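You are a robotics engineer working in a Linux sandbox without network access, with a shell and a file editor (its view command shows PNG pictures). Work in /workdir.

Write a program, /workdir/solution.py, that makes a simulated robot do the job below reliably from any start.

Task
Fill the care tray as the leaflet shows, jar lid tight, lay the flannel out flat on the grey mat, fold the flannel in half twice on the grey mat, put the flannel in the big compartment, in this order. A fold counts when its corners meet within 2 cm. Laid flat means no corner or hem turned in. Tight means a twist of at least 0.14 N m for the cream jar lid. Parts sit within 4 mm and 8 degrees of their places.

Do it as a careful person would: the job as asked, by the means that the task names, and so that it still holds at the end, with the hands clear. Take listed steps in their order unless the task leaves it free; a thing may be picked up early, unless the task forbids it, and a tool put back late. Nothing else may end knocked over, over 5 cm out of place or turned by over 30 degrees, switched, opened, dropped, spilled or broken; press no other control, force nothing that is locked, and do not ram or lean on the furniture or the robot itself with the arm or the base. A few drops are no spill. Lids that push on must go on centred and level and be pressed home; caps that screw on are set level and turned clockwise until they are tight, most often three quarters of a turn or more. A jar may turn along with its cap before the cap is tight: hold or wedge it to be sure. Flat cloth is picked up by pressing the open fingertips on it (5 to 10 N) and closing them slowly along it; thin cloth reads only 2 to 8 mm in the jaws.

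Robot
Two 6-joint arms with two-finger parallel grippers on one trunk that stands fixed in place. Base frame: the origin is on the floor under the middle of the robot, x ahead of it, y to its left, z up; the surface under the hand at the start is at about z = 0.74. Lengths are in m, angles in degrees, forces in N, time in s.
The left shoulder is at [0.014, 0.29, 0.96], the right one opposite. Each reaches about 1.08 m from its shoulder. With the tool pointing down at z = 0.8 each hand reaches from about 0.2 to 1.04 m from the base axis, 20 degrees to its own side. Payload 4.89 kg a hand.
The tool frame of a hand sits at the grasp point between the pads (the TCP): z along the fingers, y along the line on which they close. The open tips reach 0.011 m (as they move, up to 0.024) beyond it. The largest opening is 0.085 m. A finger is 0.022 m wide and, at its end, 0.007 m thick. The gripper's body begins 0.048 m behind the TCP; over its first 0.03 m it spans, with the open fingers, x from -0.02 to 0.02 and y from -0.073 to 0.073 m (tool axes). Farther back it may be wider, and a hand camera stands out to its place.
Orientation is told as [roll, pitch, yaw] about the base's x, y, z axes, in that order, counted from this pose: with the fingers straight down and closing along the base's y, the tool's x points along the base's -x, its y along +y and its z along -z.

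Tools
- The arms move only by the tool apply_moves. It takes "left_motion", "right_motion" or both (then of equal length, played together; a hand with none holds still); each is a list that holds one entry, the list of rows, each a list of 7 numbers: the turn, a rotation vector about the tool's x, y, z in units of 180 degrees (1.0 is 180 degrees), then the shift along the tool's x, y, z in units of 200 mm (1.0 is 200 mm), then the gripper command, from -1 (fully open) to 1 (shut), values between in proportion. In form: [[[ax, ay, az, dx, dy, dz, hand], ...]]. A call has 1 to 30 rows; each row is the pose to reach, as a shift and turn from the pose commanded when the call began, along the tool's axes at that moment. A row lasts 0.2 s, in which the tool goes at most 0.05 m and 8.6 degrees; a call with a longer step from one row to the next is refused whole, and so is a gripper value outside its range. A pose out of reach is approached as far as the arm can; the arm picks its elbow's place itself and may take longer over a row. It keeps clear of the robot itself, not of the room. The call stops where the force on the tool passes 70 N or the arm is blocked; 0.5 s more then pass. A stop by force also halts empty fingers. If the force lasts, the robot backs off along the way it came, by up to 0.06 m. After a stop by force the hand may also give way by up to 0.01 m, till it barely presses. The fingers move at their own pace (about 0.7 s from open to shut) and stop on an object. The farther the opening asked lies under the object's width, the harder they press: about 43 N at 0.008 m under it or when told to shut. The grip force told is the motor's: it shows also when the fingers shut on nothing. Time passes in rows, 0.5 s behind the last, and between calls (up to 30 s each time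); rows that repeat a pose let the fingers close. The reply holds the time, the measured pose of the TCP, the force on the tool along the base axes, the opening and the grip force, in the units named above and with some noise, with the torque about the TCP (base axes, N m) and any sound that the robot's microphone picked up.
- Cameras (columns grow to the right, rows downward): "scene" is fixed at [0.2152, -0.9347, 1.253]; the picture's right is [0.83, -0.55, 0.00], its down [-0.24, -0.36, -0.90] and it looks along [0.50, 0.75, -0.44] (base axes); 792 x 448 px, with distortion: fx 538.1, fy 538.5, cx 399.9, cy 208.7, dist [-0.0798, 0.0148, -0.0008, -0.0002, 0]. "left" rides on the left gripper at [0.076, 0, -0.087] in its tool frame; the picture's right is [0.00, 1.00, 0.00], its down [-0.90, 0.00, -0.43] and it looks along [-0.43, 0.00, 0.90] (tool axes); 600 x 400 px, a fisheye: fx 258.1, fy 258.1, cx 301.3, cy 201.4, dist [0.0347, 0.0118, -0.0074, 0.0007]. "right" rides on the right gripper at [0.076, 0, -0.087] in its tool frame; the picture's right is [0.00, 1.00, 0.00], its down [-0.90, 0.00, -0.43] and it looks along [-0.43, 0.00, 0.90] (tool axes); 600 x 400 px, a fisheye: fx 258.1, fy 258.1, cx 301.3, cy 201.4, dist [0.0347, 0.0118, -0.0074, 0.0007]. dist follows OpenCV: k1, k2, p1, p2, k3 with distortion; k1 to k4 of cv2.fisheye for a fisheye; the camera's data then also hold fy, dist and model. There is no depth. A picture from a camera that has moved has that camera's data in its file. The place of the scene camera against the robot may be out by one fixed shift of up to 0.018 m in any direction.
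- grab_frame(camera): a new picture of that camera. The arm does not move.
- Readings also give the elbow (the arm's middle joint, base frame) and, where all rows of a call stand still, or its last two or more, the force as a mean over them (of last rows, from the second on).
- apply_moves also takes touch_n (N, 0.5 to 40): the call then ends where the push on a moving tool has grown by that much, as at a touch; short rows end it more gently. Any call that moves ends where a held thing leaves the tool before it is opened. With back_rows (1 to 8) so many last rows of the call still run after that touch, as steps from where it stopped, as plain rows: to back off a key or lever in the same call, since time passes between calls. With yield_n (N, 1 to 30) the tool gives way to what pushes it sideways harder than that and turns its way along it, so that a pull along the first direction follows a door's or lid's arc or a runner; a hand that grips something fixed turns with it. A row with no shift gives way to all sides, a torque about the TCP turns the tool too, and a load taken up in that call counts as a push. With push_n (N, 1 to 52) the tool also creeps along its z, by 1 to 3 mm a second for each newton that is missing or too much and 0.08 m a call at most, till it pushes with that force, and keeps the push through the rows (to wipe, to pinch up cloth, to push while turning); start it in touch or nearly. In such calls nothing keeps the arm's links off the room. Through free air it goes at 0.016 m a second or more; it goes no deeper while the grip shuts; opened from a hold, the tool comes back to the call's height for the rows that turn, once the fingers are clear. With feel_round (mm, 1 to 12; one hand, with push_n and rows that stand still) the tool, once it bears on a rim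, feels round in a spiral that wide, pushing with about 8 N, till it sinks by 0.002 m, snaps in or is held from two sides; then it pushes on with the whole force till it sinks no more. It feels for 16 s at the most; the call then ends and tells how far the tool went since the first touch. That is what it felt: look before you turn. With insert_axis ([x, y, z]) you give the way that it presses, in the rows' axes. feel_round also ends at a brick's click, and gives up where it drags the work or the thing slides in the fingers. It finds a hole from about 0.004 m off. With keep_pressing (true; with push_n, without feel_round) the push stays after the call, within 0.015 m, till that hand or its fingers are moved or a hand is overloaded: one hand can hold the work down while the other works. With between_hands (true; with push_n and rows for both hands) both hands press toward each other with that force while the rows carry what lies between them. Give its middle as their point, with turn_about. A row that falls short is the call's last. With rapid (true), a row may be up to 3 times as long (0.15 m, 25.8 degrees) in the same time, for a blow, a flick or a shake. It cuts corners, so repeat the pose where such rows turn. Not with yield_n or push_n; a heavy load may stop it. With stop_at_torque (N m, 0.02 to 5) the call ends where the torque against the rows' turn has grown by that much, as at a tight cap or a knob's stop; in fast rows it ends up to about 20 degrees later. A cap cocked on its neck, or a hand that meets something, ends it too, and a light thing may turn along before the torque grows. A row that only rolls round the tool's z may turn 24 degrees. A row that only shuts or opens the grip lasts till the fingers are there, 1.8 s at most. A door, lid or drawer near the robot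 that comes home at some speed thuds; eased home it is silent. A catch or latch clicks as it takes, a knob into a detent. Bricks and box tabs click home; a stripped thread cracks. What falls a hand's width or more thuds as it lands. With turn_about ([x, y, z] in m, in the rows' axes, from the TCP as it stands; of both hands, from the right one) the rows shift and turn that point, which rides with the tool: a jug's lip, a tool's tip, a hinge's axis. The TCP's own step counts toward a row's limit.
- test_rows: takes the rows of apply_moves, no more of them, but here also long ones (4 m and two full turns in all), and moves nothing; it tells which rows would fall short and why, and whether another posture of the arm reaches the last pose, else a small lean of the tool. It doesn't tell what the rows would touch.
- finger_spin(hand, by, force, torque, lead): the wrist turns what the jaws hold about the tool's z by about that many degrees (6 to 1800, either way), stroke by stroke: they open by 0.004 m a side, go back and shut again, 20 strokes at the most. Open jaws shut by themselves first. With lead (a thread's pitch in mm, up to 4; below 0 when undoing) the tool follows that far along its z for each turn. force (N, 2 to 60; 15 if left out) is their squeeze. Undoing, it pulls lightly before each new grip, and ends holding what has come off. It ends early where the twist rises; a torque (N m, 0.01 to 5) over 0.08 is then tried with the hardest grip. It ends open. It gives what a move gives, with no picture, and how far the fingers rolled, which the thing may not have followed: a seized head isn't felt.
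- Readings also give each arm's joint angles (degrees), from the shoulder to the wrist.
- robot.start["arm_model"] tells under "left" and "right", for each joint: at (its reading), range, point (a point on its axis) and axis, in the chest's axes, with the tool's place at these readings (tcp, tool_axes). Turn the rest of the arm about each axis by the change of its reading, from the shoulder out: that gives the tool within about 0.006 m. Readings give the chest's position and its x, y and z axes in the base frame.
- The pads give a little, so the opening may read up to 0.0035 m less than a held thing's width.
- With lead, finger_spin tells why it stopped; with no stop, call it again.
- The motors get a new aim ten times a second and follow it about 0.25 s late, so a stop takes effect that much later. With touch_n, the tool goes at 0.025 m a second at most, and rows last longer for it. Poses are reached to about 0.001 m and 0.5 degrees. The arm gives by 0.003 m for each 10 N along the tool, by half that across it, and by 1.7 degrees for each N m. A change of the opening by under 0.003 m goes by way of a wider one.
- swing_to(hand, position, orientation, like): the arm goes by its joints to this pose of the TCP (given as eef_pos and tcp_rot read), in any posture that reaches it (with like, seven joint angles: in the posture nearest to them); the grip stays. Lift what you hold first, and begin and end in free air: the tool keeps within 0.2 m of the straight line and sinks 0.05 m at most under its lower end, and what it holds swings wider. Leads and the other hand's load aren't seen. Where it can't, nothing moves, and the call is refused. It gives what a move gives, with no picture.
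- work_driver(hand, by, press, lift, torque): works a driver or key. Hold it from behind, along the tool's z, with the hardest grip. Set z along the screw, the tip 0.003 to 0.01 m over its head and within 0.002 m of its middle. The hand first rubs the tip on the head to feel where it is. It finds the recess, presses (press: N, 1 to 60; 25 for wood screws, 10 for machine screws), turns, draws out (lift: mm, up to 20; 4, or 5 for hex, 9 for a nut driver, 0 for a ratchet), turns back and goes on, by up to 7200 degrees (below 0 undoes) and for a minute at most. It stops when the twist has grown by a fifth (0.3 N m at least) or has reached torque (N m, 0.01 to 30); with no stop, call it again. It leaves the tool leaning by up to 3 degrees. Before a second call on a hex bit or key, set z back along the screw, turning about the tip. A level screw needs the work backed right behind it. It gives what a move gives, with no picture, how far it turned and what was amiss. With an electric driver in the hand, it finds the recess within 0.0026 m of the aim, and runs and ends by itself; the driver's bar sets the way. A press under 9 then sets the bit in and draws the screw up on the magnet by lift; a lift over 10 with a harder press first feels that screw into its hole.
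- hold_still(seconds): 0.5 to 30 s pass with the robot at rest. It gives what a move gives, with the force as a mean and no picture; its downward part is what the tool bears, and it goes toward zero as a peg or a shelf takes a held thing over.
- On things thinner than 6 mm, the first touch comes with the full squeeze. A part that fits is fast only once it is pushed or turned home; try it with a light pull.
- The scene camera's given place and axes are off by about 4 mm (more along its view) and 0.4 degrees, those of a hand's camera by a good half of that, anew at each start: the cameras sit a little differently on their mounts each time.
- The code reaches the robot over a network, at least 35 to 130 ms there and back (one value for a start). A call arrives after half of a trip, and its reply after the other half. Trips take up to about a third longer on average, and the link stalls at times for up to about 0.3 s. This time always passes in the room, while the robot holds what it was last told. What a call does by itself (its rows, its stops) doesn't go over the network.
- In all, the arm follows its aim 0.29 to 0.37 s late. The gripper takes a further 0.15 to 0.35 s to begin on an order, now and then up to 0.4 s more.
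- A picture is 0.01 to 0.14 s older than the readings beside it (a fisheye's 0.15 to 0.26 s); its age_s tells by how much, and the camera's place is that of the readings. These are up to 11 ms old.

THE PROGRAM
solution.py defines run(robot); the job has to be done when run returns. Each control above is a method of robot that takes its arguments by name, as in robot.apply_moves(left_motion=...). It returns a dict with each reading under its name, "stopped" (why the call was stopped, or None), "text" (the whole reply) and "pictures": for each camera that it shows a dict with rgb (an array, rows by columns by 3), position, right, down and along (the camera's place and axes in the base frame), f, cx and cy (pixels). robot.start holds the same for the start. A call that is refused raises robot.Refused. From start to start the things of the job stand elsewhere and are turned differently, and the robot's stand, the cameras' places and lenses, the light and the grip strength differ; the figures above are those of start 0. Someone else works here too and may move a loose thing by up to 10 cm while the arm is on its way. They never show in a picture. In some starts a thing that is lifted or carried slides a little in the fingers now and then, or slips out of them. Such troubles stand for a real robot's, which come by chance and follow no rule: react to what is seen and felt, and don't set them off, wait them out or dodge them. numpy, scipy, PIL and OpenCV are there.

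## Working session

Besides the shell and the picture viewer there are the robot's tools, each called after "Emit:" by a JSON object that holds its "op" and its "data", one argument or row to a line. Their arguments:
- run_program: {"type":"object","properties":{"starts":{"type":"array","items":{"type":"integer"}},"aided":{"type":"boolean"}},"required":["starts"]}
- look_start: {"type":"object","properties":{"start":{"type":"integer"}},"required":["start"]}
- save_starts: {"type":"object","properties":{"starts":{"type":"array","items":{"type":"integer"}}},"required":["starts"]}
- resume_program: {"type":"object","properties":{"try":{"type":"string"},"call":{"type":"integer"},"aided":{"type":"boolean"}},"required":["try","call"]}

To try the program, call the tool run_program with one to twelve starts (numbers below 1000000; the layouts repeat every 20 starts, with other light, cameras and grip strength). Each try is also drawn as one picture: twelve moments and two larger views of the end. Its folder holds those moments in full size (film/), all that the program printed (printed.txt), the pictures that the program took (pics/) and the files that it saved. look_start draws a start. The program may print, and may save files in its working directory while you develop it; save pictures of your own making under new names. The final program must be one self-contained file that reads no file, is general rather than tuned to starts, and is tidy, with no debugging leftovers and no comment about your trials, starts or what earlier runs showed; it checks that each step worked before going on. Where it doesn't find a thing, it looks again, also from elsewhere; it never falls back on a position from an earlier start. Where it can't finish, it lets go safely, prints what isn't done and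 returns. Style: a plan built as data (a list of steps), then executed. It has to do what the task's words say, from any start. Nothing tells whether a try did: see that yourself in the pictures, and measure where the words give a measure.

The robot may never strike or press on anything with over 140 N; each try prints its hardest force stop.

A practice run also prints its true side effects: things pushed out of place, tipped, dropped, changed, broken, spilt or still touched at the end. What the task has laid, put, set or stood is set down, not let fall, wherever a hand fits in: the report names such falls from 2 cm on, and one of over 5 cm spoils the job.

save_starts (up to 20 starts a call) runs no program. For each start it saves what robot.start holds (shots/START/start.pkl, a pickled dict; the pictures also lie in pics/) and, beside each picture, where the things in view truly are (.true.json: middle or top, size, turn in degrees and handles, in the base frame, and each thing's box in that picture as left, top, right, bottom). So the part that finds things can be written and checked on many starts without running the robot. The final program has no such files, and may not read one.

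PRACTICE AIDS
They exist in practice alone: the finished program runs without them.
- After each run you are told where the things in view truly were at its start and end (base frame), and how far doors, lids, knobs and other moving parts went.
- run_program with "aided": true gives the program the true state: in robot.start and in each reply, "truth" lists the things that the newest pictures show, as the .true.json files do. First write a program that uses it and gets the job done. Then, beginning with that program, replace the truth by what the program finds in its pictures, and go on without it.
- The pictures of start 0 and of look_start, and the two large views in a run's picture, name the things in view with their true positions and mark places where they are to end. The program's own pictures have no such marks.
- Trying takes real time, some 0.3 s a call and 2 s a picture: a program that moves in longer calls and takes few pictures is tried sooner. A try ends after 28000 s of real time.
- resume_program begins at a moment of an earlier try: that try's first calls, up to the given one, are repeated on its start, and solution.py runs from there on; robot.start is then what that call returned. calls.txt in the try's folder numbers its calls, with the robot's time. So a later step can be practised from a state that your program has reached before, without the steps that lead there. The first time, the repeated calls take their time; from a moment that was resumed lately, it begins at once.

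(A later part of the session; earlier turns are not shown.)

```bash
cd /workdir && cat src/d_tray.py && cat dev/t12.py && cat dev/t13.py && cat dev/mk
```

```text
# ---------------------------------------------------------------- the tray and its parts

INSERT_TOP, POCKET_FLOOR, RIM, COMPARTMENT_FLOOR = 0.029, 0.020, 0.032, 0.006
INSERT, INSERT_SIZE = np.array([0.0, 0.092, 0.0]), np.array([0.18, 0.138])
COMPARTMENT, COMPARTMENT_SIZE = np.array([0.0, -0.072, 0.0]), np.array([0.18, 0.18])
PLAY = 0.003                # by so much a pocket is wider than its part
LEAFLET_REACH = 0.24        # so far to the right of the mat's middle the leaflet behind it may show
BENCH_WIDTH = 0.655         # from the middle of the mat to the board of other work on the right


def black(light, red, blue):
    return (between(red, -0.08, 0.1) & between(blue, -0.17, 0.03)) * np.interp(light, (0.65, 0.8, 1.3, 1.6), (1, 0.7, 0.6, 0))


def brown(light, red, blue):
    return between(blue, -0.7, -0.03) * np.interp(red, (0.04, 0.1, 0.22, 0.32), (0, 0.5, 0.6, 1))


def ochre(light, red, blue):
    return (blue < -0.47) & between(red, -0.12, 0.29) & (light > 0.7)


def beech(light, red, blue):
    return between(blue, -0.48, -0.23) & between(red, -0.04, 0.27) & (light > 1.05)


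def white(light, red, blue):
    return (between(red, -0.1, 0.09) & between(blue, -0.35, 0.04)) * np.interp(light, (1.1, 1.5), (0, 1))


def azure(light, red, blue):
    return (blue > 0.05) & (red < -0.13)


@dataclass(frozen=True)
class Part:
    """A thing for the tray. Its pose is that of the middle of its underside."""
    name: str
    size: tuple
    band: tuple             # from what height to what height it shows that size
    height: float
    symmetry: int           # the turn after which it looks the same; 0 if it is round
    colour: object
    pocket: tuple           # in the tray's frame
    grip_height: float      # where the fingertips go
    squeeze: float = OPEN   # how far under its width the jaws are sent

    @property
    def solid(self):
        """Points that span it, about its middle."""
        top = circle((0.0, 0.0), 0.35 * min(self.size), self.height)
        return joined(self.outline(0.0), self.outline(self.band[1]), top).points - UP * self.height / 2

    def outline(self, z, grown=0.0, centre=(0.0, 0.0)):
        if not self.symmetry:
            return circle(centre, (self.size[0] + grown) / 2, z)
        return rectangle(np.array(centre), np.add(self.size, grown), z, 0.003, 0.004)

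    def distance(self, pose, xy):
        """How far places are from its footprint."""
        local = (xy - pose.xy) @ yawed(pose.yaw)[:2, :2]
        if not self.symmetry:
            return np.linalg.norm(local, axis=-1) - self.size[0] / 2
        return np.linalg.norm(np.maximum(np.abs(local) - np.array(self.size) / 2, 0), axis=-1)


BLACK_TIN = Part("black polish tin", (0.054, 0.054), (0.014, 0.0225), 0.023, 0, black, (-0.0561, 0.0598), 0.012)
BROWN_TIN = Part("brown polish tin", (0.054, 0.054), (0.014, 0.0225), 0.023, 0, brown, (0.0561, 0.0598), 0.012)
SUEDE = Part("suede block", (0.021, 0.05), (0.001, 0.0255), 0.026, 180, ochre, (0.0, 0.0598), 0.012)
BRUSH = Part("horsehair brush", (0.1, 0.034), (0.018, 0.03), 0.032, 180, beech, (-0.0299, 0.1298), 0.014)
JAR = Part("shoe cream jar", (0.044, 0.044), (0.006, 0.034), 0.044, 90, white, (0.0591, 0.1282), 0.015)
LID = Part("cream jar lid", (0.041, 0.041), (0.0, 0.0135), 0.014, 0, azure, JAR.pocket, 0.003, 0.0045)
PARTS = (BLACK_TIN, BROWN_TIN, SUEDE, BRUSH, JAR, LID)
LID_BITE = 0.010            # so far the tight lid reaches down over the neck


def pockets(parts):
    return joined(*(part.outline(INSERT_TOP, PLAY, part.pocket) for part in parts))


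def tray_edges(job):
    """The edges of the tray that are darker on their inner side, or would be if it were inside out."""
    border = rectangle(INSERT[:2], INSERT_SIZE, INSERT_TOP + 0.001, 0.008)
    empty = [part for part in PARTS if part is not LID and part not in job.seated]
    return joined(Outline(border.points, -border.normals), *([pockets(empty)] if empty else []))


def spot_tray(job, views):
    chart = Chart(views, job.mat.xy + (-0.5, -BENCH_WIDTH), job.mat.xy + (0.5, 0.2), TABLE + RIM, 0.004)
    light, red, blue = shades(chart.rgb)
    beige = between(red, -0.06, 0.14) & between(blue, -0.36, -0.12) & (light > 0.9)
    wood = between(red, 0.1, 0.5) & (light < 1.15)
    insert, compartment = (*INSERT[:2], *INSERT_SIZE / 2), (*COMPARTMENT[:2], *COMPARTMENT_SIZE / 2)
    layers = [(beige, [(*compartment, -1.0), (*insert, 1.0)]),
              (wood, [(*insert, -1.0), (*compartment, 1.0)]),
              (-1.0 * is_table(chart.rgb), [(0, 0, *TRAY_SIZE / 2, 1.0)])]
    _, _, yaw = best_match(chart, layers, range(0, 360, 12))
    score, xy, yaw = best_match(chart, layers, np.arange(yaw - 10, yaw + 11, 2))
    return Pose(at(xy, TABLE), yawed(yaw)) if score > 0.8 else None


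def tray_overlap(job, tray):
    """How far the tray reaches over the right edge of the mat."""
    corners = tray.carry([(x * TRAY_SIZE[0] / 2, y * TRAY_SIZE[1] / 2, 0) for x in (-1, 1) for y in (-1, 1)])
    return corners[:, 1].max() - (job.mat.p[1] - MAT_SIZE[1] / 2)


def fit_tray(job, views, pose, spans, calibrate=False):
    pose = Pose(at(pose.xy, np.interp(tray_overlap(job, pose), (0, 0.1), (TABLE, MAT_TOP))), pose.R)
    return fit_outline(views, pose, tray_edges(job), brighter_outside, (0.01, 0.01, 0, 0, 0, 0.05), spans, calibrate)


def survey(job, attempt=0):
    """Pictures of the right side of the bench; further attempts look from other sides."""
    job.park("left")
    yaw, shift = ((0, 0.0), (60, 0.06), (-60, -0.06))[attempt % 3]
    offsets = np.array([(-0.06, -0.2), (-0.22, -0.42), (-0.02, -0.45), (0.17, -0.4)]) + (0, shift)
    job.survey = [job.look("right", job.mat.xy + offset, 0.4, yaw) for offset in offsets]
    return job.survey


def find_tray(job):
    """Finds the tray with the right camera; the first time also that camera's error on its mount."""
    calibrate = job.tray is None
    for attempt in range(3):
        rough = spot_tray(job, survey(job, attempt))
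        if rough is None:
            continue
        middle = rough.carry(INSERT)[:2]
        looks = ((0.0, 0.3, -80), (0.05, 0.21, 0), (0.05, 0.21, 80)) if calibrate else ((0.0, 0.24, 0),)
        views = [job.look("right", middle - back * heading(yaw), height, yaw) for back, height, yaw in looks]
        fit = fit_tray(job, views, rough, (0.012, 0.006, 0.003, 0.002), calibrate)
        if fit.support > 0.55:
            job.tray = fit.pose
            if calibrate:
                job.mount_error["right"] = fit.mount_error
            return
    raise Trouble("the care tray is not to be seen")


def find_tray_again(job):
    """Looks at the tray where it last was, and over the whole bench if it is not there."""
    view = job.look("right", job.tray.carry(INSERT / 2)[:2], 0.3)
    rough = spot_tray(job, [view])
    fit = rough and fit_tray(job, [view], rough, (0.012, 0.006, 0.003, 0.002))
    if fit and fit.support > 0.55:
        job.tray = fit.pose
    else:
        find_tray(job)


def follow_tray(job, view):
    """Brings the tray's pose up to date from a close view."""
    fit = fit_tray(job, [view], job.tray, (0.003, 0.002))
    change = job.tray.inverse() @ fit.pose
    if fit.support < 0.45:
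        raise Trouble("the care tray is no longer where it was")
    if np.linalg.norm(change.carry(INSERT) - INSERT) > 0.0015 or abs(change.yaw) > 1:
        job.tray = fit.pose


def seat_of(job, part):
    """The pose that a part has in its pocket."""
    return job.tray @ Pose(at(part.pocket, POCKET_FLOOR), np.eye(3))


def neighbours(job, part):
    """The other parts, each with its pose."""
    poses = {**job.places, **{other: seat_of(job, other) for other in job.seated}}
    return {other: pose for other, pose in poses.items() if pose is not None and other is not part}


def ground(job, xy):
    """The height of whatever a part at this place stands on."""
    for part in job.seated:
        if part.distance(seat_of(job, part), xy) < 0:
            return job.tray.p[2] + POCKET_FLOOR + part.height
    if job.room_beside_tray(xy) == 0:
        on_insert = job.tray.inverse().carry(at(xy, 0))[1] > 0.02
        return job.tray.p[2] + ((INSERT_TOP + POCKET_FLOOR) / 2 if on_insert else COMPARTMENT_FLOOR)
    return MAT_TOP if (np.abs(xy - job.mat.xy) < MAT_SIZE / 2).all() else TABLE


# ---------------------------------------------------------------- finding the parts

def spot_part(job, part, views, low, high, z, in_tray):
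    """The best match of a part's colour and shape in a region, over all views that show it: score and pose."""
    charts = [Chart([view], low, high, z + part.band[1], 0.002) for view in views]
    chart = Chart(views, low, high, z + part.band[1], 0.002)
    colour = np.max([part.colour(*shades(each.rgb)) * each.seen * 1.0 for each in charts], 0)
    table = np.max([is_table(each.rgb) * each.seen * 1.0 for each in charts], 0)
    for other in job.seated if part is not LID else ():
        colour[other.distance(seat_of(job, other), chart.xy) < 0.008] = 0
    if not in_tray:
        colour[job.room_beside_tray(chart.xy) == 0] = 0
    colour[(chart.xy[..., 0] > job.mat.p[0] + MAT_SIZE[0] / 2) & (chart.xy[..., 1] > job.mat.p[1] - LEAFLET_REACH)] = 0
    a, b = np.array(part.size) / 2
    ring, gap, body = ((0, 0, a + more, b + more) for more in (0.02, 0.008, 0.0))
    layers = [(colour, [(*ring, -0.6), (*gap, 0.0), (*body, 1.0)]),
              (0.4 * table, [(*ring, 1.0), (*gap, 0.0), (*body, -1.5)])]
    score, xy, yaw = best_match(chart, layers, range(0, part.symmetry or 1, 6), not part.symmetry)
    return score, Pose(at(xy, ground(job, xy)), yawed(yaw))


def silhouette(part, pose, view):
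    """The part's outline as a camera sees it: its top, but its foot where a side faces the camera."""
    top = part.outline(part.band[1])
    facing = ((pose.inverse().carry(view.camera.p) - top.points) * top.normals).sum(1) > 0
    return Outline(top.points - np.outer(facing, UP) * np.ptp(part.band), top.normals)


def fit_part(part, view, pose, slack, spans):
    for span in spans:
        fit = fit_outline([view], pose, silhouette(part, pose, view), leaves_background, slack, [span])
        pose = fit.pose
    return fit


def spot_on_bench(job, part, views, in_tray=False):
    return spot_part(job, part, views, job.mat.xy + (-0.48, -BENCH_WIDTH), job.mat.xy + (0.5, 0.15), TABLE, in_tray)


def note_places(job):
    """Notes where the newest survey shows the parts that are still to be put in."""
    for part in PARTS:
        score, pose = spot_on_bench(job, part, job.survey)
        job.places[part] = pose if score > 0.8 and part not in job.seated else None


def search(job, part):
    """Looks over the bench, from more and more sides, until the part shows."""
    views = []
    for attempt in range(3):
        views += survey(job, attempt)
        note_places(job)
        for in_tray in (False, True)[:attempt + 1]:
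            score, pose = spot_on_bench(job, part, views, in_tray)
            if score > (0.6 if attempt else 0.8):
                return pose
    raise Trouble(f"the {part.name} is not to be seen")


# ---------------------------------------------------------------- moving the parts

HOVER = 0.04                # from the fingertips to the top of a part while it is looked at
SPARE = 0.014               # by so much the jaws are wider than a part on the way down


def tip_length(opening):
    return TIP - 0.056 + np.sqrt(0.057 ** 2 - (opening / 2 - 0.006) ** 2)


def jaw_width(part, pose, tool):
    """The part's width along the line on which the fingers close."""
    return part.size[int(abs(pose.R[:, 1] @ tool.R[:, 1]) > 0.7)]


def clearance(job, part, tool, width):
    """How much room the fingers have beside the tray and the other parts."""
    fingers = tool.carry([(x, side * (width + SPARE) / 2 + side * y, 0.015)
                          for x in (-0.011, 0, 0.011) for y in (0.0, 0.01) for side in (-1, 1)])[:, :2]
    gaps = [other.distance(pose, fingers).min() for other, pose in neighbours(job, part).items()
            if (other, part) != (JAR, LID)]
    if job.room_beside_tray(tool.xy) > 0:
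        gaps += [job.room_beside_tray(fingers).min(), fingers[:, 1].min() - job.mat.p[1] + BENCH_WIDTH + 0.005]
    return min(gaps + [0.02])


def rate(job, part, pose, tool, yaw):
    """The lower, the better a tool pose suits for holding the part there."""
    if not job.arms.reaches("right", tool.shifted(0.09 * UP)) or abs(tool.yaw) > 135:
        return np.inf
    room = clearance(job, part, tool, jaw_width(part, pose, tool))
    return angle_between(tool.R, upright(tool.xy, 0, tool.yaw).R) / 8 + abs(tool.yaw - yaw) / 90 - room / 0.004 + 10 * (room < 0.002)


def choose_grip(job, part, pose, yaw):
    """The tool pose for taking a part: clear of its neighbours, and pitched only as far as the reach asks for."""
    turns = range(0, 360, 15 if not part.symmetry else 180 if max(part.size) > OPEN else 90)
    grips = []
    for turn in turns:
        for pitch in np.radians(np.arange(-36, 37, 3)):
            axes = yawed(turn + (pose.yaw if part.symmetry else 0)) @ turned((0, pitch, 0)) @ DOWN
            tips = pose.p + UP * (part.grip_height + 0.008 * abs(np.sin(pitch)))
            grips.append(Pose(tips - tip_length(jaw_width(part, pose, Pose(tips, axes))) * axes[:, 2], axes))
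    grip = min(grips, key=lambda tool: rate(job, part, pose, tool, yaw))
    if rate(job, part, pose, grip, yaw) == np.inf:
        raise Trouble(f"the {part.name} is out of reach")
    return grip


def travel(job, goal, z, *more, step=0.045):
    """Takes the right hand to a pose by way of a level path at least that high."""
    arms = job.arms
    now = arms.pose("right")
    z = max(z, min(now.p[2], goal.p[2]))
    over = [arms.leaning("right", Pose(at(pose.xy, max(z, pose.p[2])), pose.R)) for pose in (now, goal)]
    arms.go("right", *over, goal, *more, step=step)


def sight(job, part):
    """Hovers over the part until it shows where it was thought to be; gives its pose and the grip for it."""
    arms = job.arms
    pose = job.places.get(part)
    for _ in range(6):
        pose = pose or search(job, part)
        grip = choose_grip(job, part, pose, arms.pose("right").yaw / 2)
        travel(job, grip.shifted(UP * (part.height - part.grip_height + HOVER)), 0.86, OPEN)
        view = job.view("right")
        by_tray = job.room_beside_tray(pose.xy) < 0.01
        score, rough = spot_part(job, part, [view], pose.xy - 0.13, pose.xy + 0.13, pose.p[2], by_tray)
        fit = fit_part(part, view, rough, (0.01, 0.01, 0, 0, 0, 0.2 * bool(part.symmetry)), (0.006, 0.003, 0.002))
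        if score < 0.45 or fit.support < 0.3:
            pose = None
            continue
        moved, pose = np.linalg.norm(fit.pose.p - pose.p), fit.pose
        job.places[part] = pose
        if moved < 0.012:
            job.looks.setdefault(part, (view, pose))
            return pose, choose_grip(job, part, pose, grip.yaw)
    raise Trouble(f"the {part.name} does not show clearly")


def close_on(job, part, width):
    job.gripping = True
    job.arms.go("right", max(width - part.squeeze, SHUT))


def holding_part(job):
    return job.gripping and job.arms.width("right") > job.arms.opening["right"] + 0.002


def check_hold(job, part, held):
    width = jaw_width(part, held, Pose(np.zeros(3), np.eye(3)))
    if not holding_part(job) or abs(job.arms.width("right") - width + 0.0015) > 0.0035:
        raise Trouble(f"the {part.name} is not in the fingers")


def take(job, part, pose, grip):
    """Picks the part up; gives its pose in the tool's frame."""
    arms = job.arms
    above = grip.shifted(UP * (part.height - part.grip_height + 0.012))
    arms.go("right", jaw_width(part, pose, grip) + SPARE, above, above, step=0.02)
    if arms.feel("right", grip, touch_n=6) and arms.pose("right").p[2] > grip.p[2] + 0.004:
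        raise Trouble(f"the fingers met something on their way down to the {part.name}")
    close_on(job, part, jaw_width(part, pose, grip))
    held = Pose((arms.pose("right").inverse() @ pose).p * (1, 0, 1), grip.R.T @ pose.R)
    check_hold(job, part, held)
    return held


def choose_release(job, part, held, seat):
    """The tool pose that brings the held part to its seat, in the best of the turns that look the same."""
    tools = [seat @ Pose(np.zeros(3), yawed(turn)) @ held.inverse() for turn in range(0, 360, part.symmetry or 15)]
    yaw = job.arms.pose("right").yaw
    return min(tools, key=lambda tool: rate(job, part, tool @ held, tool, yaw))


def shows_in_hand(job, part, held, view):
    """Whether the part's colour shows where it should be between the fingers."""
    points = (job.arms.pose("right") @ held).carry(part.outline(part.height, -0.012).points)
    return np.mean(part.colour(*shades(view.sample(view.project(points)[None]))) > 0) > 0.6


def carry_over(job, part, held, height):
    """Brings the held part over its pocket; gives the tool pose that has it that high above the pocket's floor."""
    tallest = max([job.tray.p[2] + POCKET_FLOOR + other.height for other in job.seated] + [TABLE + JAR.height])
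    seat = seat_of(job, part).shifted(height * UP)
    hover = choose_release(job, part, held, seat).shifted(UP * max(0.016, tallest + 0.008 - seat.p[2]))
    travel(job, hover, hover.p[2] + 0.004, step=0.03)
    check_hold(job, part, held)
    view = job.view("right")
    if part is LID and not shows_in_hand(job, part, held, view):
        raise Trouble(f"the {part.name} has slid in the fingers")
    follow_tray(job, view)
    return choose_release(job, part, held, seat_of(job, part).shifted(height * UP))


def release(job):
    arms = job.arms
    job.gripping = False
    arms.go("right", min(arms.width("right") + 0.009, OPEN))
    arms.go("right", arms.pose("right").shifted(0.035 * UP), step=0.015)


def put_in(job, part, held):
    """Lowers the held part into its pocket, feeling for it if it lands on the rim."""
    arms = job.arms
    seated = carry_over(job, part, held, 0.0)
    arms.settle("right", seated.shifted(UP * (INSERT_TOP - POCKET_FLOOR + 0.005)))
    check_hold(job, part, held)
    arms.feel("right", seated.shifted(-0.002 * UP), step=0.002, touch_n=4)
    check_hold(job, part, held)
    if arms.pose("right").p[2] > seated.p[2] + 0.005:
        down = -arms.pose("right").R[2]
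        arms.play({"right": [(arms.pose("right"), SHUT)] * 3}, push_n=8, feel_round=5, insert_axis=[*map(float, down)])
    release(job)


def feel_height(job, top, yaw, opening):
    """By how much the fingertips meet something above that place; minus infinity if they meet nothing."""
    arms = job.arms
    axes = arms.leaning("right", upright(top.xy, top.p[2] + 0.06, yaw)).R
    lowest = 0.011 * abs(axes[2, 0]) + opening / 2 * abs(axes[2, 1])
    touch = Pose(top.p + UP * lowest - tip_length(opening) * axes[:, 2], axes)
    travel(job, touch.shifted(0.022 * UP), 0, opening, touch.shifted(0.012 * UP), step=0.02)
    touched = arms.feel("right", touch.shifted(-0.005 * UP), step=0.0015, touch_n=3)
    excess = arms.pose("right").p[2] - touch.p[2] if touched else -np.inf
    arms.go("right", touch.shifted(0.035 * UP), step=0.015)
    return excess


def feel_top(job, part, height):
    """By how much whatever is in the part's pocket stands higher than that."""
    seat, yaw = seat_of(job, part), job.arms.pose("right").yaw
    yaw += wrap(seat.yaw - yaw, 90) * bool(part.symmetry)
    return feel_height(job, seat.shifted(height * UP), yaw, jaw_width(part, seat, upright(seat.xy, 0, yaw)) - 0.014)


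def sits(job, part):
    """Feels whether the part has gone down to the floor of its pocket."""
    return -0.004 < feel_top(job, part, part.height) <= 0.0025


def seat_part(job, part):
    """Puts a part in its pocket, unless it has come to rest there already."""
    if part not in job.seated:
        put_in(job, part, take(job, part, *sight(job, part)))
        job.places[part] = seat_of(job, part)
        if not sits(job, part):
            raise Trouble(f"the {part.name} does not sit in its pocket")
        job.seated.append(part)


def spin_lid(job, degrees, **options):
    reply = job.arms.call("finger_spin", hand="right", by=degrees, force=20, lead=2.5 if degrees > 0 else -2.5, **options)
    job.arms.opening["right"] = min(job.arms.width("right"), OPEN)
    return reply["stopped"]


def put_on_lid(job):
    """Sets the lid on the neck and screws it on; tells whether it came to a stop."""
    arms = job.arms
    held = take(job, LID, *sight(job, LID))
    on_neck = carry_over(job, LID, held, JAR.height - 0.004)
    arms.settle("right", on_neck.shifted(0.009 * UP))
    check_hold(job, LID, held)
    if not arms.feel("right", on_neck.shifted(-0.008 * UP), step=0.0015, touch_n=3):
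        raise Trouble("the lid did not meet the jar")
    check_hold(job, LID, held)
    tips = (on_neck @ held).p[2] + LID.grip_height
    level = upright(seat_of(job, LID).xy, tips + tip_length(LID.size[0]), on_neck.yaw)
    arms.go("right", LID.size[0] + 0.01, arms.leaning("right", level), step=0.005)
    for _ in range(3):
        stop = spin_lid(job, 720, torque=0.22)
        if stop:
            return "torque" in stop
    return False


def screw_lid(job, lid):
    """Screws the lid tight, and feels that it is down; one that stopped short of that is undone again."""
    arms = job.arms
    stopped = put_on_lid(job)
    grip = arms.pose("right")
    job.places[lid] = seat_of(job, lid)
    release(job)
    find_tray_again(job)
    excess = feel_top(job, lid, JAR.height + lid.height - LID_BITE)
    if stopped and abs(excess) <= 0.0025:
        job.seated.append(lid)
        return
    if excess > -0.004:
        grip = Pose(at(seat_of(job, lid).xy, grip.p[2]), grip.R)
        travel(job, grip.shifted(0.03 * UP), 0, lid.size[0] + SPARE, grip, step=0.01)
        spin_lid(job, -720)
        close_on(job, lid, lid.size[0])
        arms.go("right", arms.pose("right").shifted(0.02 * UP), step=0.005)
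    raise Trouble("the lid did not go on")


# ---------------------------------------------------------------- sliding the tray

def slide_tray(job, goal):
    """Slides the tray to a place by the wall of the big compartment that faces most along the way."""
    arms, tray = job.arms, job.tray
    way = at(goal - tray.xy, 0)
    half = TRAY_SIZE / 2 - 0.003
    walls = [((0.0, -half[1], 0.0), 0), ((half[0], -0.01, 0.0), 90), ((-half[0], -0.01, 0.0), 90)]
    place, turn = max(walls, key=lambda wall: abs(heading(tray.yaw + wall[1] + 90) @ unit(way[:2])) + wall[0][0] * tray.R[1, 0])
    grip = upright(tray.carry(place), tray.p[2] + RIM - 0.016 + TIP, wrap(tray.yaw + turn, 180))
    grip = arms.leaning("right", grip)
    job.park("left")
    travel(job, grip.shifted(0.028 * UP), 0.87, 0.026)
    if not arms.feel("right", grip, touch_n=6):
        arms.go("right", SHUT)
        if arms.width("right") > 0.002:
            arms.go("right", grip.shifted(way), step=0.008)
    arms.go("right", 0.02)
    arms.go("right", arms.pose("right").shifted(0.05 * UP), step=0.015)
    job.tray = tray.shifted(at(arms.pose("right").xy - grip.xy, 0))
    find_tray_again(job)


def clear_mat(job):
    """Slides the tray off the mat, if it stands on it."""
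    if tray_overlap(job, job.tray) > 0.005:
        slide_tray(job, job.tray.xy - (0, tray_overlap(job, job.tray) + 0.015))
    if tray_overlap(job, job.tray) > 0.005:
        raise Trouble("the care tray still stands on the grey mat")


PATIENCE = 900
def run(robot):
    global PLAN
    instrument(); PLAN = [logged_step(s) for s in PLAN]
    final_run(Spy(robot))
PATIENCE = 5000
class Stop(BaseException): pass
VAR = {'S24': (0, 0.0245), 'F24': (1, 0.0245), 'F14': (1, 0.014), 'S35': (0, 0.035), 'F35': (1, 0.035)}
def take_variant(job, name):
    side, reach = VAR[name]
    cloth = job.cloth; box, _ = cloth.box(SPINE); inward = box.R[:2, side]
    edge = cloth.edge_at(box.xy, inward)
    nips = {"right": Nip(edge + (reach - 0.005) / 2 * inward, inward, reach + 0.005, 0.58, -8 * inward, bearing(inward) - 90)}
    job.park("left"); pinch(job, nips); w = job.arms.width("right")
    log('TRIAL', name, 'w %.1f' % (w * 1e3))
    if w < 0.0058: return inward
    unpinch(job, nips); show(job, see_cloth(job, job.cloth.middle, 0.28), 'fold2')
def mat_trial(job, name):
    arms = job.arms; inward = take_variant(job, name)
    if inward is None: return
    here = arms.pose('right'); way = -inward; end = job.mat.xy + (-0.03, 0) + 0.068 * way; start = end - 0.19 * way
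    def st(xy, h, lean=0): return fingertips_at(arms, 'right', at(xy, MAT_TOP + h), leant(lean * way) @ yawed(here.yaw) @ DOWN)
    arms.go("right", upright(here.xy + 0.02 * inward, 0.84, here.yaw), upright(here.xy + 0.05 * inward, 0.92, here.yaw), st(start, 0.15), step=0.025)
    log('HANGW %.1f' % (arms.width('right') * 1e3))
    arms.go('right', st(start + 0.005 * way, 0.122), st(start + 0.08 * way, 0.08, 7), st(end - 0.04 * way, 0.027, 15), st(end, 0.011, 15), step=0.015)
    let_go(job, ['right']); cloth = see_cloth(job, end - 0.065 * way, 0.28); show(job, cloth, 'fold2')
    if not 0.22 < cloth.share < 0.32: raise Trouble('wrecked')
def real_trial(job, names):
    def take(job):
        for name in names:
            inward = take_variant(job, name)
            if inward is not None: return inward
        raise Trouble('all jammed')
    globals()['take_by_spine'] = take
    with suppress(Untidy): stow(job)
def run(robot):
    global FOLD_OPENING
    instrument(); job = Job(Arms(Spy(robot))); s = start_number()
    FOLD_OPENING = 0.026 if s % 4 else 0.029
    inner = see_cloth; sc = smooth_corners
    def limited(job, *a):
        r = inner(job, *a)
        if not job.folds and job.arms.readings['clock'] > 560: raise Stop()
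        return r
    globals()['see_cloth'] = limited
    globals()['smooth_corners'] = lambda job, cloth, lenient: sc(job, cloth, True)
    def fold_again_(job):
        with suppress(Untidy): fold_again(job)
    def trials(job):
        order = ('S24', 'F24', 'F14') if s % 2 else ('F24', 'S24', 'F14') if s % 4 else ('F14', 'S24', 'F24')
        for name in order: mat_trial(job, name)
        real_trial(job, order)
    import io, contextlib
    with suppress(Stop), contextlib.redirect_stdout(io.StringIO()):
        carry_out(job, [logged_step(x) for x in PLAN[:2] + [PLAN[-5]]])
        plan = PLAN[-4:-2] + [dataclasses.replace(PLAN[-2], act=fold_again_), dataclasses.replace(PLAN[-1], act=trials)]
        while job.arms.readings['clock'] < 430:
            left, _ = carry_out(job, [logged_step(x) for x in plan]); log('DONE', len(left), now(job))
#!/bin/sh
cd /workdir; cat src/*.py dev/devlib.py dev/$1.py > solution.py; python3 -c "import solution"
```

```bash
cd /workdir && cat src/e_cloth.py | sed -n 1,360p
```

```text
# ---------------------------------------------------------------- seeing the flannel

CLOTH = 0.26

Tip = namedtuple("Tip", "xy angle inward rough")


class Cloth:
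    """The flannel's silhouette: its points, its outline and the tips that stick out of it."""

    def __init__(self, chart, contour):
        self.chart = chart
        self.mask = cv2.drawContours(np.zeros(chart.seen.shape, np.uint8), [contour], 0, 1, -1)
        self.points = chart.xy[self.mask > 0]
        self.outline = chart.place(contour)
        self.middle = self.points.mean(0)
        self.share = len(self.points) * chart.cell ** 2 / CLOTH ** 2
        rim = cv2.dilate(self.mask, np.ones((7, 7))) > 0
        self.whole = chart.seen[rim].all() and not (rim[[0, -1]].any() or rim[:, [0, -1]].any())
        self.tips = self.find_tips(contour[:, 0])

    def find_tips(self, contour):
        cell = self.chart.cell
        radius = round(0.024 / cell)
        disc = cv2.circle(np.zeros((2 * radius + 1,) * 2, np.float32), (radius, radius), radius, 1, -1)
        filled = cv2.filter2D(self.mask.astype(np.float32), -1, disc / disc.sum(), borderType=cv2.BORDER_CONSTANT)
        angles = 360 * filled[contour[:, 1], contour[:, 0]] - 12
        light = cv2.GaussianBlur(np.log(self.chart.rgb[..., :2].sum(-1) + 10), (0, 0), 0.002 / cell)
        slope = np.hypot(*np.gradient(light, cell))
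        inner = cv2.erode(self.mask, np.ones((round(0.011 / cell),) * 2)) > 0
        tips = []
        for k in np.argsort(angles):
            xy = self.outline[k]
            if angles[k] > 145:
                break
            if (angles[k] > angles[np.linalg.norm(self.outline - xy, axis=1) < 0.018].min()
                    or any(np.linalg.norm(xy - tip.xy) < 0.02 for tip in tips)):
                continue
            near = np.linalg.norm(self.chart.xy - xy, axis=-1) < 0.04
            rough = np.percentile(slope[near & inner], 90) if (near & inner).any() else 50.0
            tips.append(Tip(xy, angles[k], unit(self.chart.xy[near & (self.mask > 0)].mean(0) - xy), rough))
        return tips

    def sides(self, yaw):
        """In axes turned by yaw, the offsets of the near, right, far and left side, each without its ends."""
        local = (self.outline - self.middle) @ yawed(yaw)[:2, :2]
        central = np.abs(local) < 0.8 * np.percentile(np.abs(local), 85, axis=0)
        return [local[central[:, 1 - axis] & (sign * local[:, axis] > 0), axis] for sign in (-1, 1) for axis in (0, 1)]

    def box(self, forward):
        """The rectangle along the straight sides: its pose, with x nearest to forward, and its size."""
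        yaw = min(forward + np.arange(-45, 45, 0.25), key=lambda yaw: np.mean(
            np.concatenate([np.abs(side - np.median(side)) for side in self.sides(yaw)])))
        low, high = np.reshape([np.median(side) for side in self.sides(yaw)], (2, 2))
        return Pose(at(self.middle + yawed(yaw)[:2, :2] @ (low + high) / 2, MAT_TOP), yawed(yaw)), high - low

    def extent(self, forward):
        """The length and width over all, with whatever sticks out."""
        return np.ptp(self.outline @ self.box(forward)[0].R[:2, :2], axis=0)

    def edge_at(self, xy, inward):
        """Where the silhouette begins on the line through xy that runs inward."""
        offsets = self.points - xy
        on_line = np.abs(offsets @ across(inward)) < 0.005
        return xy + inward * (offsets[on_line] @ inward).min() if on_line.any() else xy

    def corners(self, forward):
        """The outermost points toward near right, near left, far left and far right."""
        return np.array([self.outline[(self.outline @ heading(forward + turn)).argmax()]
                         for turn in (-135, 135, 45, -45)])

    def corner_tips(self, forward):
        return [Tip(corner, 90, unit(self.middle - corner), 0) for corner in self.corners(self.box(forward)[0].yaw)]

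    def blunt(self, forward):
        """Which corners lack their very tips."""
        areas = [((tip.xy - self.points) @ tip.inward > -0.008).sum() * self.chart.cell ** 2 for tip in self.corner_tips(forward)]
        return np.array(areas) > 2.5 * 0.008 ** 2

    def flaws(self, forward):
        """The corners, and the way from each to where its two hems would meet if they ran on straight."""
        box, size = self.box(forward)
        local = (self.outline - box.xy) @ box.R[:2, :2] / (size / 2)

        def hem(axis, sign, end):
            """The offset of a hem at one of its ends, going by its two halves."""
            halves = [np.median(local[(sign * local[:, axis] > 0) & between(half * local[:, 1 - axis], 0, 0.75), axis])
                      for half in (end, -end)]
            return halves[0] + 0.8 * (halves[0] - halves[1])

        meets = [(hem(0, x, y), hem(1, y, x), 0) for x, y in ((-1, -1), (-1, 1), (1, 1), (1, -1))]
        corners = self.corners(box.yaw)
        return corners, box.carry(meets * np.r_[size / 2, 0])[:, :2] - corners

    def side_lengths(self, forward):
        square = np.add(*self.flaws(forward))
        return np.linalg.norm(square - np.roll(square, 1, 0), axis=1)


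def is_cloth(rgb):
    _, red, blue = shades(rgb)
    return (blue < -0.47) & (red > -0.25) & (red < 0.32)


def spot_cloth(views, middle, z):
    chart = Chart(views, middle - 0.3, middle + 0.3, z, 0.001)
    yellow = is_cloth(cv2.GaussianBlur(chart.rgb, (0, 0), 1.0)) & chart.seen
    yellow = cv2.morphologyEx(yellow.astype(np.uint8), cv2.MORPH_OPEN, np.ones((4, 4)))
    contours, _ = cv2.findContours(yellow, cv2.RETR_EXTERNAL, cv2.CHAIN_APPROX_NONE)
    largest = max(contours, key=cv2.contourArea, default=None)
    if largest is None or cv2.contourArea(largest) * chart.cell ** 2 < 0.1 * CLOTH ** 2:
        return None
    return Cloth(chart, largest)


def hand_for(job, xy):
    return "right" if xy[1] < job.mat.p[1] - 0.15 else "left"


def see_cloth(job, middle, height=0.36):
    """Looks at the flannel, from the side on which it lies, until all of it is in the picture."""
    elsewhere = [job.mat.xy + offset for offset in ((0, 0.25), (0, 0), (-0.2, 0.15), (-0.15, -0.1), (0, -0.35))]
    views = []
    for _ in range(8):
        hand = hand_for(job, middle)
        job.park(OTHER[hand])
        views.append(job.look(hand, middle, height))
        floor = min(ground(job, middle), TABLE + COMPARTMENT_FLOOR)
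        cloth = spot_cloth(views, middle, floor + 0.003 * max(job.folds, 1))
        if cloth is not None and cloth.whole and np.linalg.norm(cloth.middle - middle) < 0.07:
            job.cloth = cloth
            return cloth
        if cloth is not None:
            middle, height = cloth.middle, min(max(height, 0.36) + 0.04 * (not cloth.whole), 0.44)
        elif elsewhere:
            middle, height = elsewhere.pop(0), 0.42
    raise Trouble("the flannel is not to be seen")


# ---------------------------------------------------------------- holding the flannel

@dataclass
class Nip:
    """Where and how a hand pinches the cloth."""
    xy: np.ndarray                      # midway between the open fingertips
    closing: np.ndarray                 # the line on which they close
    opening: float
    sweep: float = 0.0                  # at 0.5 the hand moves so that the finger on the closing side stays put
    tipping: tuple = (0.0, 0.0)         # toward where and by how many degrees the gripper leans
    yaw: float = 0.0                    # of the two yaws that suit, the hand takes the one nearer to this
    slide: float = 0.0                  # it lands upright so far out on the side it leans to, and slides the top layer in

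    @property
    def axes(self):
        yaw = self.yaw + wrap(bearing(self.closing) - 90 - self.yaw, 180)
        return leant(self.tipping) @ yawed(yaw) @ DOWN


def leant(toward):
    """The turn that leans an upright thing toward a plane vector, by as many degrees as that is long."""
    return turned(np.radians(at(across(toward), 0)))


def fingertips_at(arms, hand, place, axes):
    """The tool pose that has the shut fingertips at that place."""
    axes = arms.leaning(hand, Pose(place - TIP * axes[:, 2], axes)).R
    return Pose(place - TIP * axes[:, 2], axes)


def holding_cloth(job, hand):
    return job.arms.opening[hand] == SHUT and job.arms.width(hand) > 0.0007


def press_through(job, track, push):
    """Plays rows with the fingertips pressed down, and goes on where cloth that shifts in the jaws stops the call."""
    for _ in range(4):
        stop = all(track.values()) and job.arms.play(track, push_n=push)["stopped"]
        if not stop or "left the tool" not in stop:
            return
        done = int(stop.split()[3])
        track = {hand: (rows[done - 1:done] * 3 * bool(rows[done:]) + rows[done:])[-30:] for hand, rows in track.items()}


def nip_pose(job, hand, nip, height, slid=0.0, tipped=0.0):
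    """The tool pose for a nip, that high over the ground and so far on with its slide and its lean."""
    xy = nip.xy + (1 - slid) * nip.slide * unit(nip.tipping)
    axes = leant((tipped - 1) * bool(nip.slide) * np.array(nip.tipping)) @ nip.axes
    return fingertips_at(job.arms, hand, at(xy, ground(job, nip.xy) + 0.011 * abs(nip.axes[2, 0]) + height), axes)


def touch_down(job, nips):
    job.arms.move(**{hand: [nip.opening, nip_pose(job, hand, nip, 0.1)] for hand, nip in nips.items()})
    for step, height in ((0.03, 0.017), (0.005, 0.003)):
        job.arms.move(step, **{hand: [nip_pose(job, hand, nip, height)] for hand, nip in nips.items()})


def nip_rows(job, nips):
    """The rows in which pressed fingertips slide, lean and shut."""
    stages = [(0, 0)] * 3
    if any(nip.slide for nip in nips.values()):
        stages += [(k / 3, 0) for k in (1, 2, 3, 3)] + [(1, k / 5) for k in (1, 2, 3, 4, 5, 5, 5)]
    count = min(int(min(nip.opening for nip in nips.values()) / 0.0033) + 1, 15)
    track = {}
    for hand, nip in nips.items():
        poses = [nip_pose(job, hand, nip, 0.003, *stage) for stage in stages]
        track[hand] = [(pose, nip.opening) for pose in poses]
        track[hand] += [(poses[-1].shifted(at(nip.closing, 0) * nip.sweep * (nip.opening - opening)), opening)
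                        for opening in [*np.linspace(nip.opening, SHUT, count), SHUT]]
    return track


def come_away(job, paths):
    """Moves empty hands off the cloth; cloth that clings to a finger stops the call as it comes off."""
    try:
        job.arms.move(0.03, **paths)
    except Blocked:
        job.arms.move(0.03, **paths)


def pinch(job, nips):
    """Presses the fingertips on the cloth and shuts them on it; a hand that catches nothing tries again, farther in."""
    for _ in range(3):
        touch_down(job, nips)
        press_through(job, nip_rows(job, nips), 8)
        nips = {hand: nip for hand, nip in nips.items() if not holding_cloth(job, hand)}
        if not nips:
            return
        come_away(job, {hand: [job.arms.pose(hand).shifted(0.02 * UP)] for hand in nips})
        for nip in nips.values():
            nip.xy = nip.xy + 0.004 * (nip.sweep * nip.closing + unit(job.cloth.middle - nip.xy))
            nip.opening += 0.004
    raise Trouble("the flannel was not caught")


def lift_off(job, hands):
    """Draws the hands back along their fingers and sets them upright."""
    arms = job.arms
    paths = {}
    for hand in hands:
        back = arms.leaning(hand, arms.pose(hand).nudged((0, 0, -0.025, 0, 0, 0)))
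        paths[hand] = [back, arms.leaning(hand, upright(back.xy, max(back.p[2], 0.88), back.yaw))]
    come_away(job, paths)


def let_go(job, hands, onward=np.zeros(2)):
    """Opens the fingers, strokes on along the cloth and lifts the hands."""
    arms = job.arms
    arms.move(0.01, **{hand: [0.03, arms.pose(hand).shifted(at(onward, 0))] for hand in hands})
    lift_off(job, hands)


def unpinch(job, nips, neat=False):
    """Undoes pinches with the fingertips pressed on the cloth, which draws the pleats out again."""
    track = {}
    for hand, nip in nips.items():
        now = job.arms.pose(hand)
        outward = -at(unit((now.R @ nip.axes.T @ at(nip.closing, 0))[:2]), 0)
        track[hand] = [(now.shifted((nip.sweep + 0.3 * neat) * opening * outward), opening)
                       for opening in np.r_[0, 0, 0, np.linspace(0, 1, 10), 1] * (nip.opening + 0.008)]
    press_through(job, track, 7)
    lift_off(job, nips)


def iron(job, strokes, stretch):
    """Presses on two places and draws them apart; then at each one finger holds the cloth and the other strokes on."""
    nips = {hand: Nip(place - 0.034 * way, way, 0.012, yaw=-30 * SIDE[hand]) for hand, (place, way) in strokes.items()}
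    apart = at(unit(nips["left"].xy - nips["right"].xy), 0) * stretch / 2
    touch_down(job, nips)
    track = {}
    for hand, nip in nips.items():
        poses = [job.arms.pose(hand).shifted(share * SIDE[hand] * apart) for share in (0, 0, 0, 0, 0.25, 0.5, 0.75, 1, 1)]
        track[hand] = [(pose, nip.opening) for pose in poses]
        for more in np.r_[np.linspace(0, 1, 15), 1] * 0.056:
            shift = at(nip.closing * more / 2, tip_length(nip.opening + more) - tip_length(nip.opening))
            track[hand].append((poses[-1].shifted(shift), nip.opening + more))
    press_through(job, track, 6)
    lift_off(job, nips)


class Line:
    """Both hands take hold of the flannel and then move together, as the two ends of a line."""

    def __init__(self, job, nips):
        self.job, self.arms, self.nips = job, job.arms, nips
        for hand in HANDS:
            nips[hand].yaw = wrap(bearing(nips["left"].xy - nips["right"].xy) - 90) - SIDE[hand] * 50
        pinch(job, nips)
        left, right = (nips[hand].xy + nips[hand].sweep * nips[hand].opening * nips[hand].closing for hand in HANDS)
        self.middle, self.span = (left + right) / 2, np.linalg.norm(left - right)
        self.turn = wrap(bearing(left - right) - 90)

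    def at(self, middle, height, turn=0.0, tipping=(0.0, 0.0), slack=0.0, roll=0.0):
        """The hands' poses with the fingertips that high over the mat; roll lifts the left end about the right one."""
        left, span = heading(turn + 90), self.span - slack
        right_end, rolled = at(middle - span / 2 * left, MAT_TOP + height), leant(-roll * left)
        ends = {"left": right_end + rolled @ at(span * left, 0), "right": right_end}
        return {hand: fingertips_at(self.arms, hand, ends[hand], rolled @ leant(tipping) @ yawed(turn - self.turn) @ self.nips[hand].axes)
                for hand in HANDS}

    def move(self, step, *stations):
        self.arms.move(step, **{hand: [station[hand] for station in stations] for hand in HANDS})
        if not all(holding_cloth(self.job, hand) for hand in HANDS):
            raise Trouble("the flannel slipped out of the fingers")

    def pull_taut(self, middle, height):
        for _ in range(2):
            apart = self.at(middle, height, slack=max(-0.11, self.span - 1.42 * CLOTH))
            track = self.arms.track({hand: [apart[hand]] for hand in HANDS}, 0.002)
            taut = self.arms.play({hand: rows[:30] for hand, rows in track.items()}, touch_n=2.5)["stopped"]
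            self.span = np.linalg.norm(np.subtract(*(self.arms.pose(hand).carry((0, 0, TIP)) for hand in HANDS)))
            if taut:
                break


def draw_out(job, hand):
    """Draws the flannel that hangs from one hand out over the mat, so that it lies as a kite, and lets it go."""
    arms = job.arms

    def over_mat(x, y, height):
        place = job.mat.xy + (x, 0.06 + SIDE[hand] * y)
        return arms.leaning(hand, upright(place, MAT_TOP + TIP + height, -90 * SIDE[hand]))

    now = arms.pose(hand)
    clear = 1.1 if job.room_beside_tray(now.xy) < 0.05 else 0.98
    arms.go(hand, arms.leaning(hand, upright(now.xy, max(now.p[2], clear), now.yaw)), over_mat(-0.26, -0.15, 0.385))
    arms.go(hand, over_mat(-0.26, -0.15, 0.355), over_mat(-0.13, -0.16, 0.318), over_mat(-0.07, -0.11, 0.275),
            over_mat(-0.06, 0.1, 0.045), over_mat(-0.06, 0.15, 0.007), step=0.035)
    let_go(job, [hand])


def clings(job, hand):
    """Whether cloth hangs from one of the open fingers: it then shows below it whichever way the hand is turned."""
    rest = job.rest_pose(hand)
    for yaw in (0, 70 * SIDE[hand]):
        job.arms.go(hand, OPEN, upright(rest.xy, rest.p[2], yaw))
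        view = job.view(hand)
        below = [[(0, side * OPEN / 2, depth) for depth in np.linspace(0.016, 0.036, 6)] for side in (-1, 1)]
        if is_cloth(view.sample(view.project(view.tool.carry(below)))).mean(1).max() < 0.6:
            return False
    return True


def pull_off(job, hand):
    """Gets clinging cloth off a finger: the other hand holds it down on the mat while this one goes away."""
    draw_out(job, hand)
    pinch(job, {OTHER[hand]: Nip(job.mat.xy + (-0.06, 0.06 - 0.03 * SIDE[hand]), heading(0), 0.034)})
    come_away(job, {hand: [job.rest_pose(hand)]})
    let_go(job, [OTHER[hand]])


def free_hands(job):
    """Lays down whatever still hangs from a hand, and takes the hands away."""
    arms = job.arms
    for attempt in range(5):
        holder = next((hand for hand in HANDS if holding_cloth(job, hand) and arms.pose(hand).p[2] > 0.81), None)
        others = [hand for hand in HANDS if hand != holder]
        with suppress(Blocked):
            arms.move(**{hand: [max(arms.opening[hand], 0.03)] for hand in others})
            if attempt:
                away = unit(arms.pose("left").xy - arms.pose("right").xy)
```

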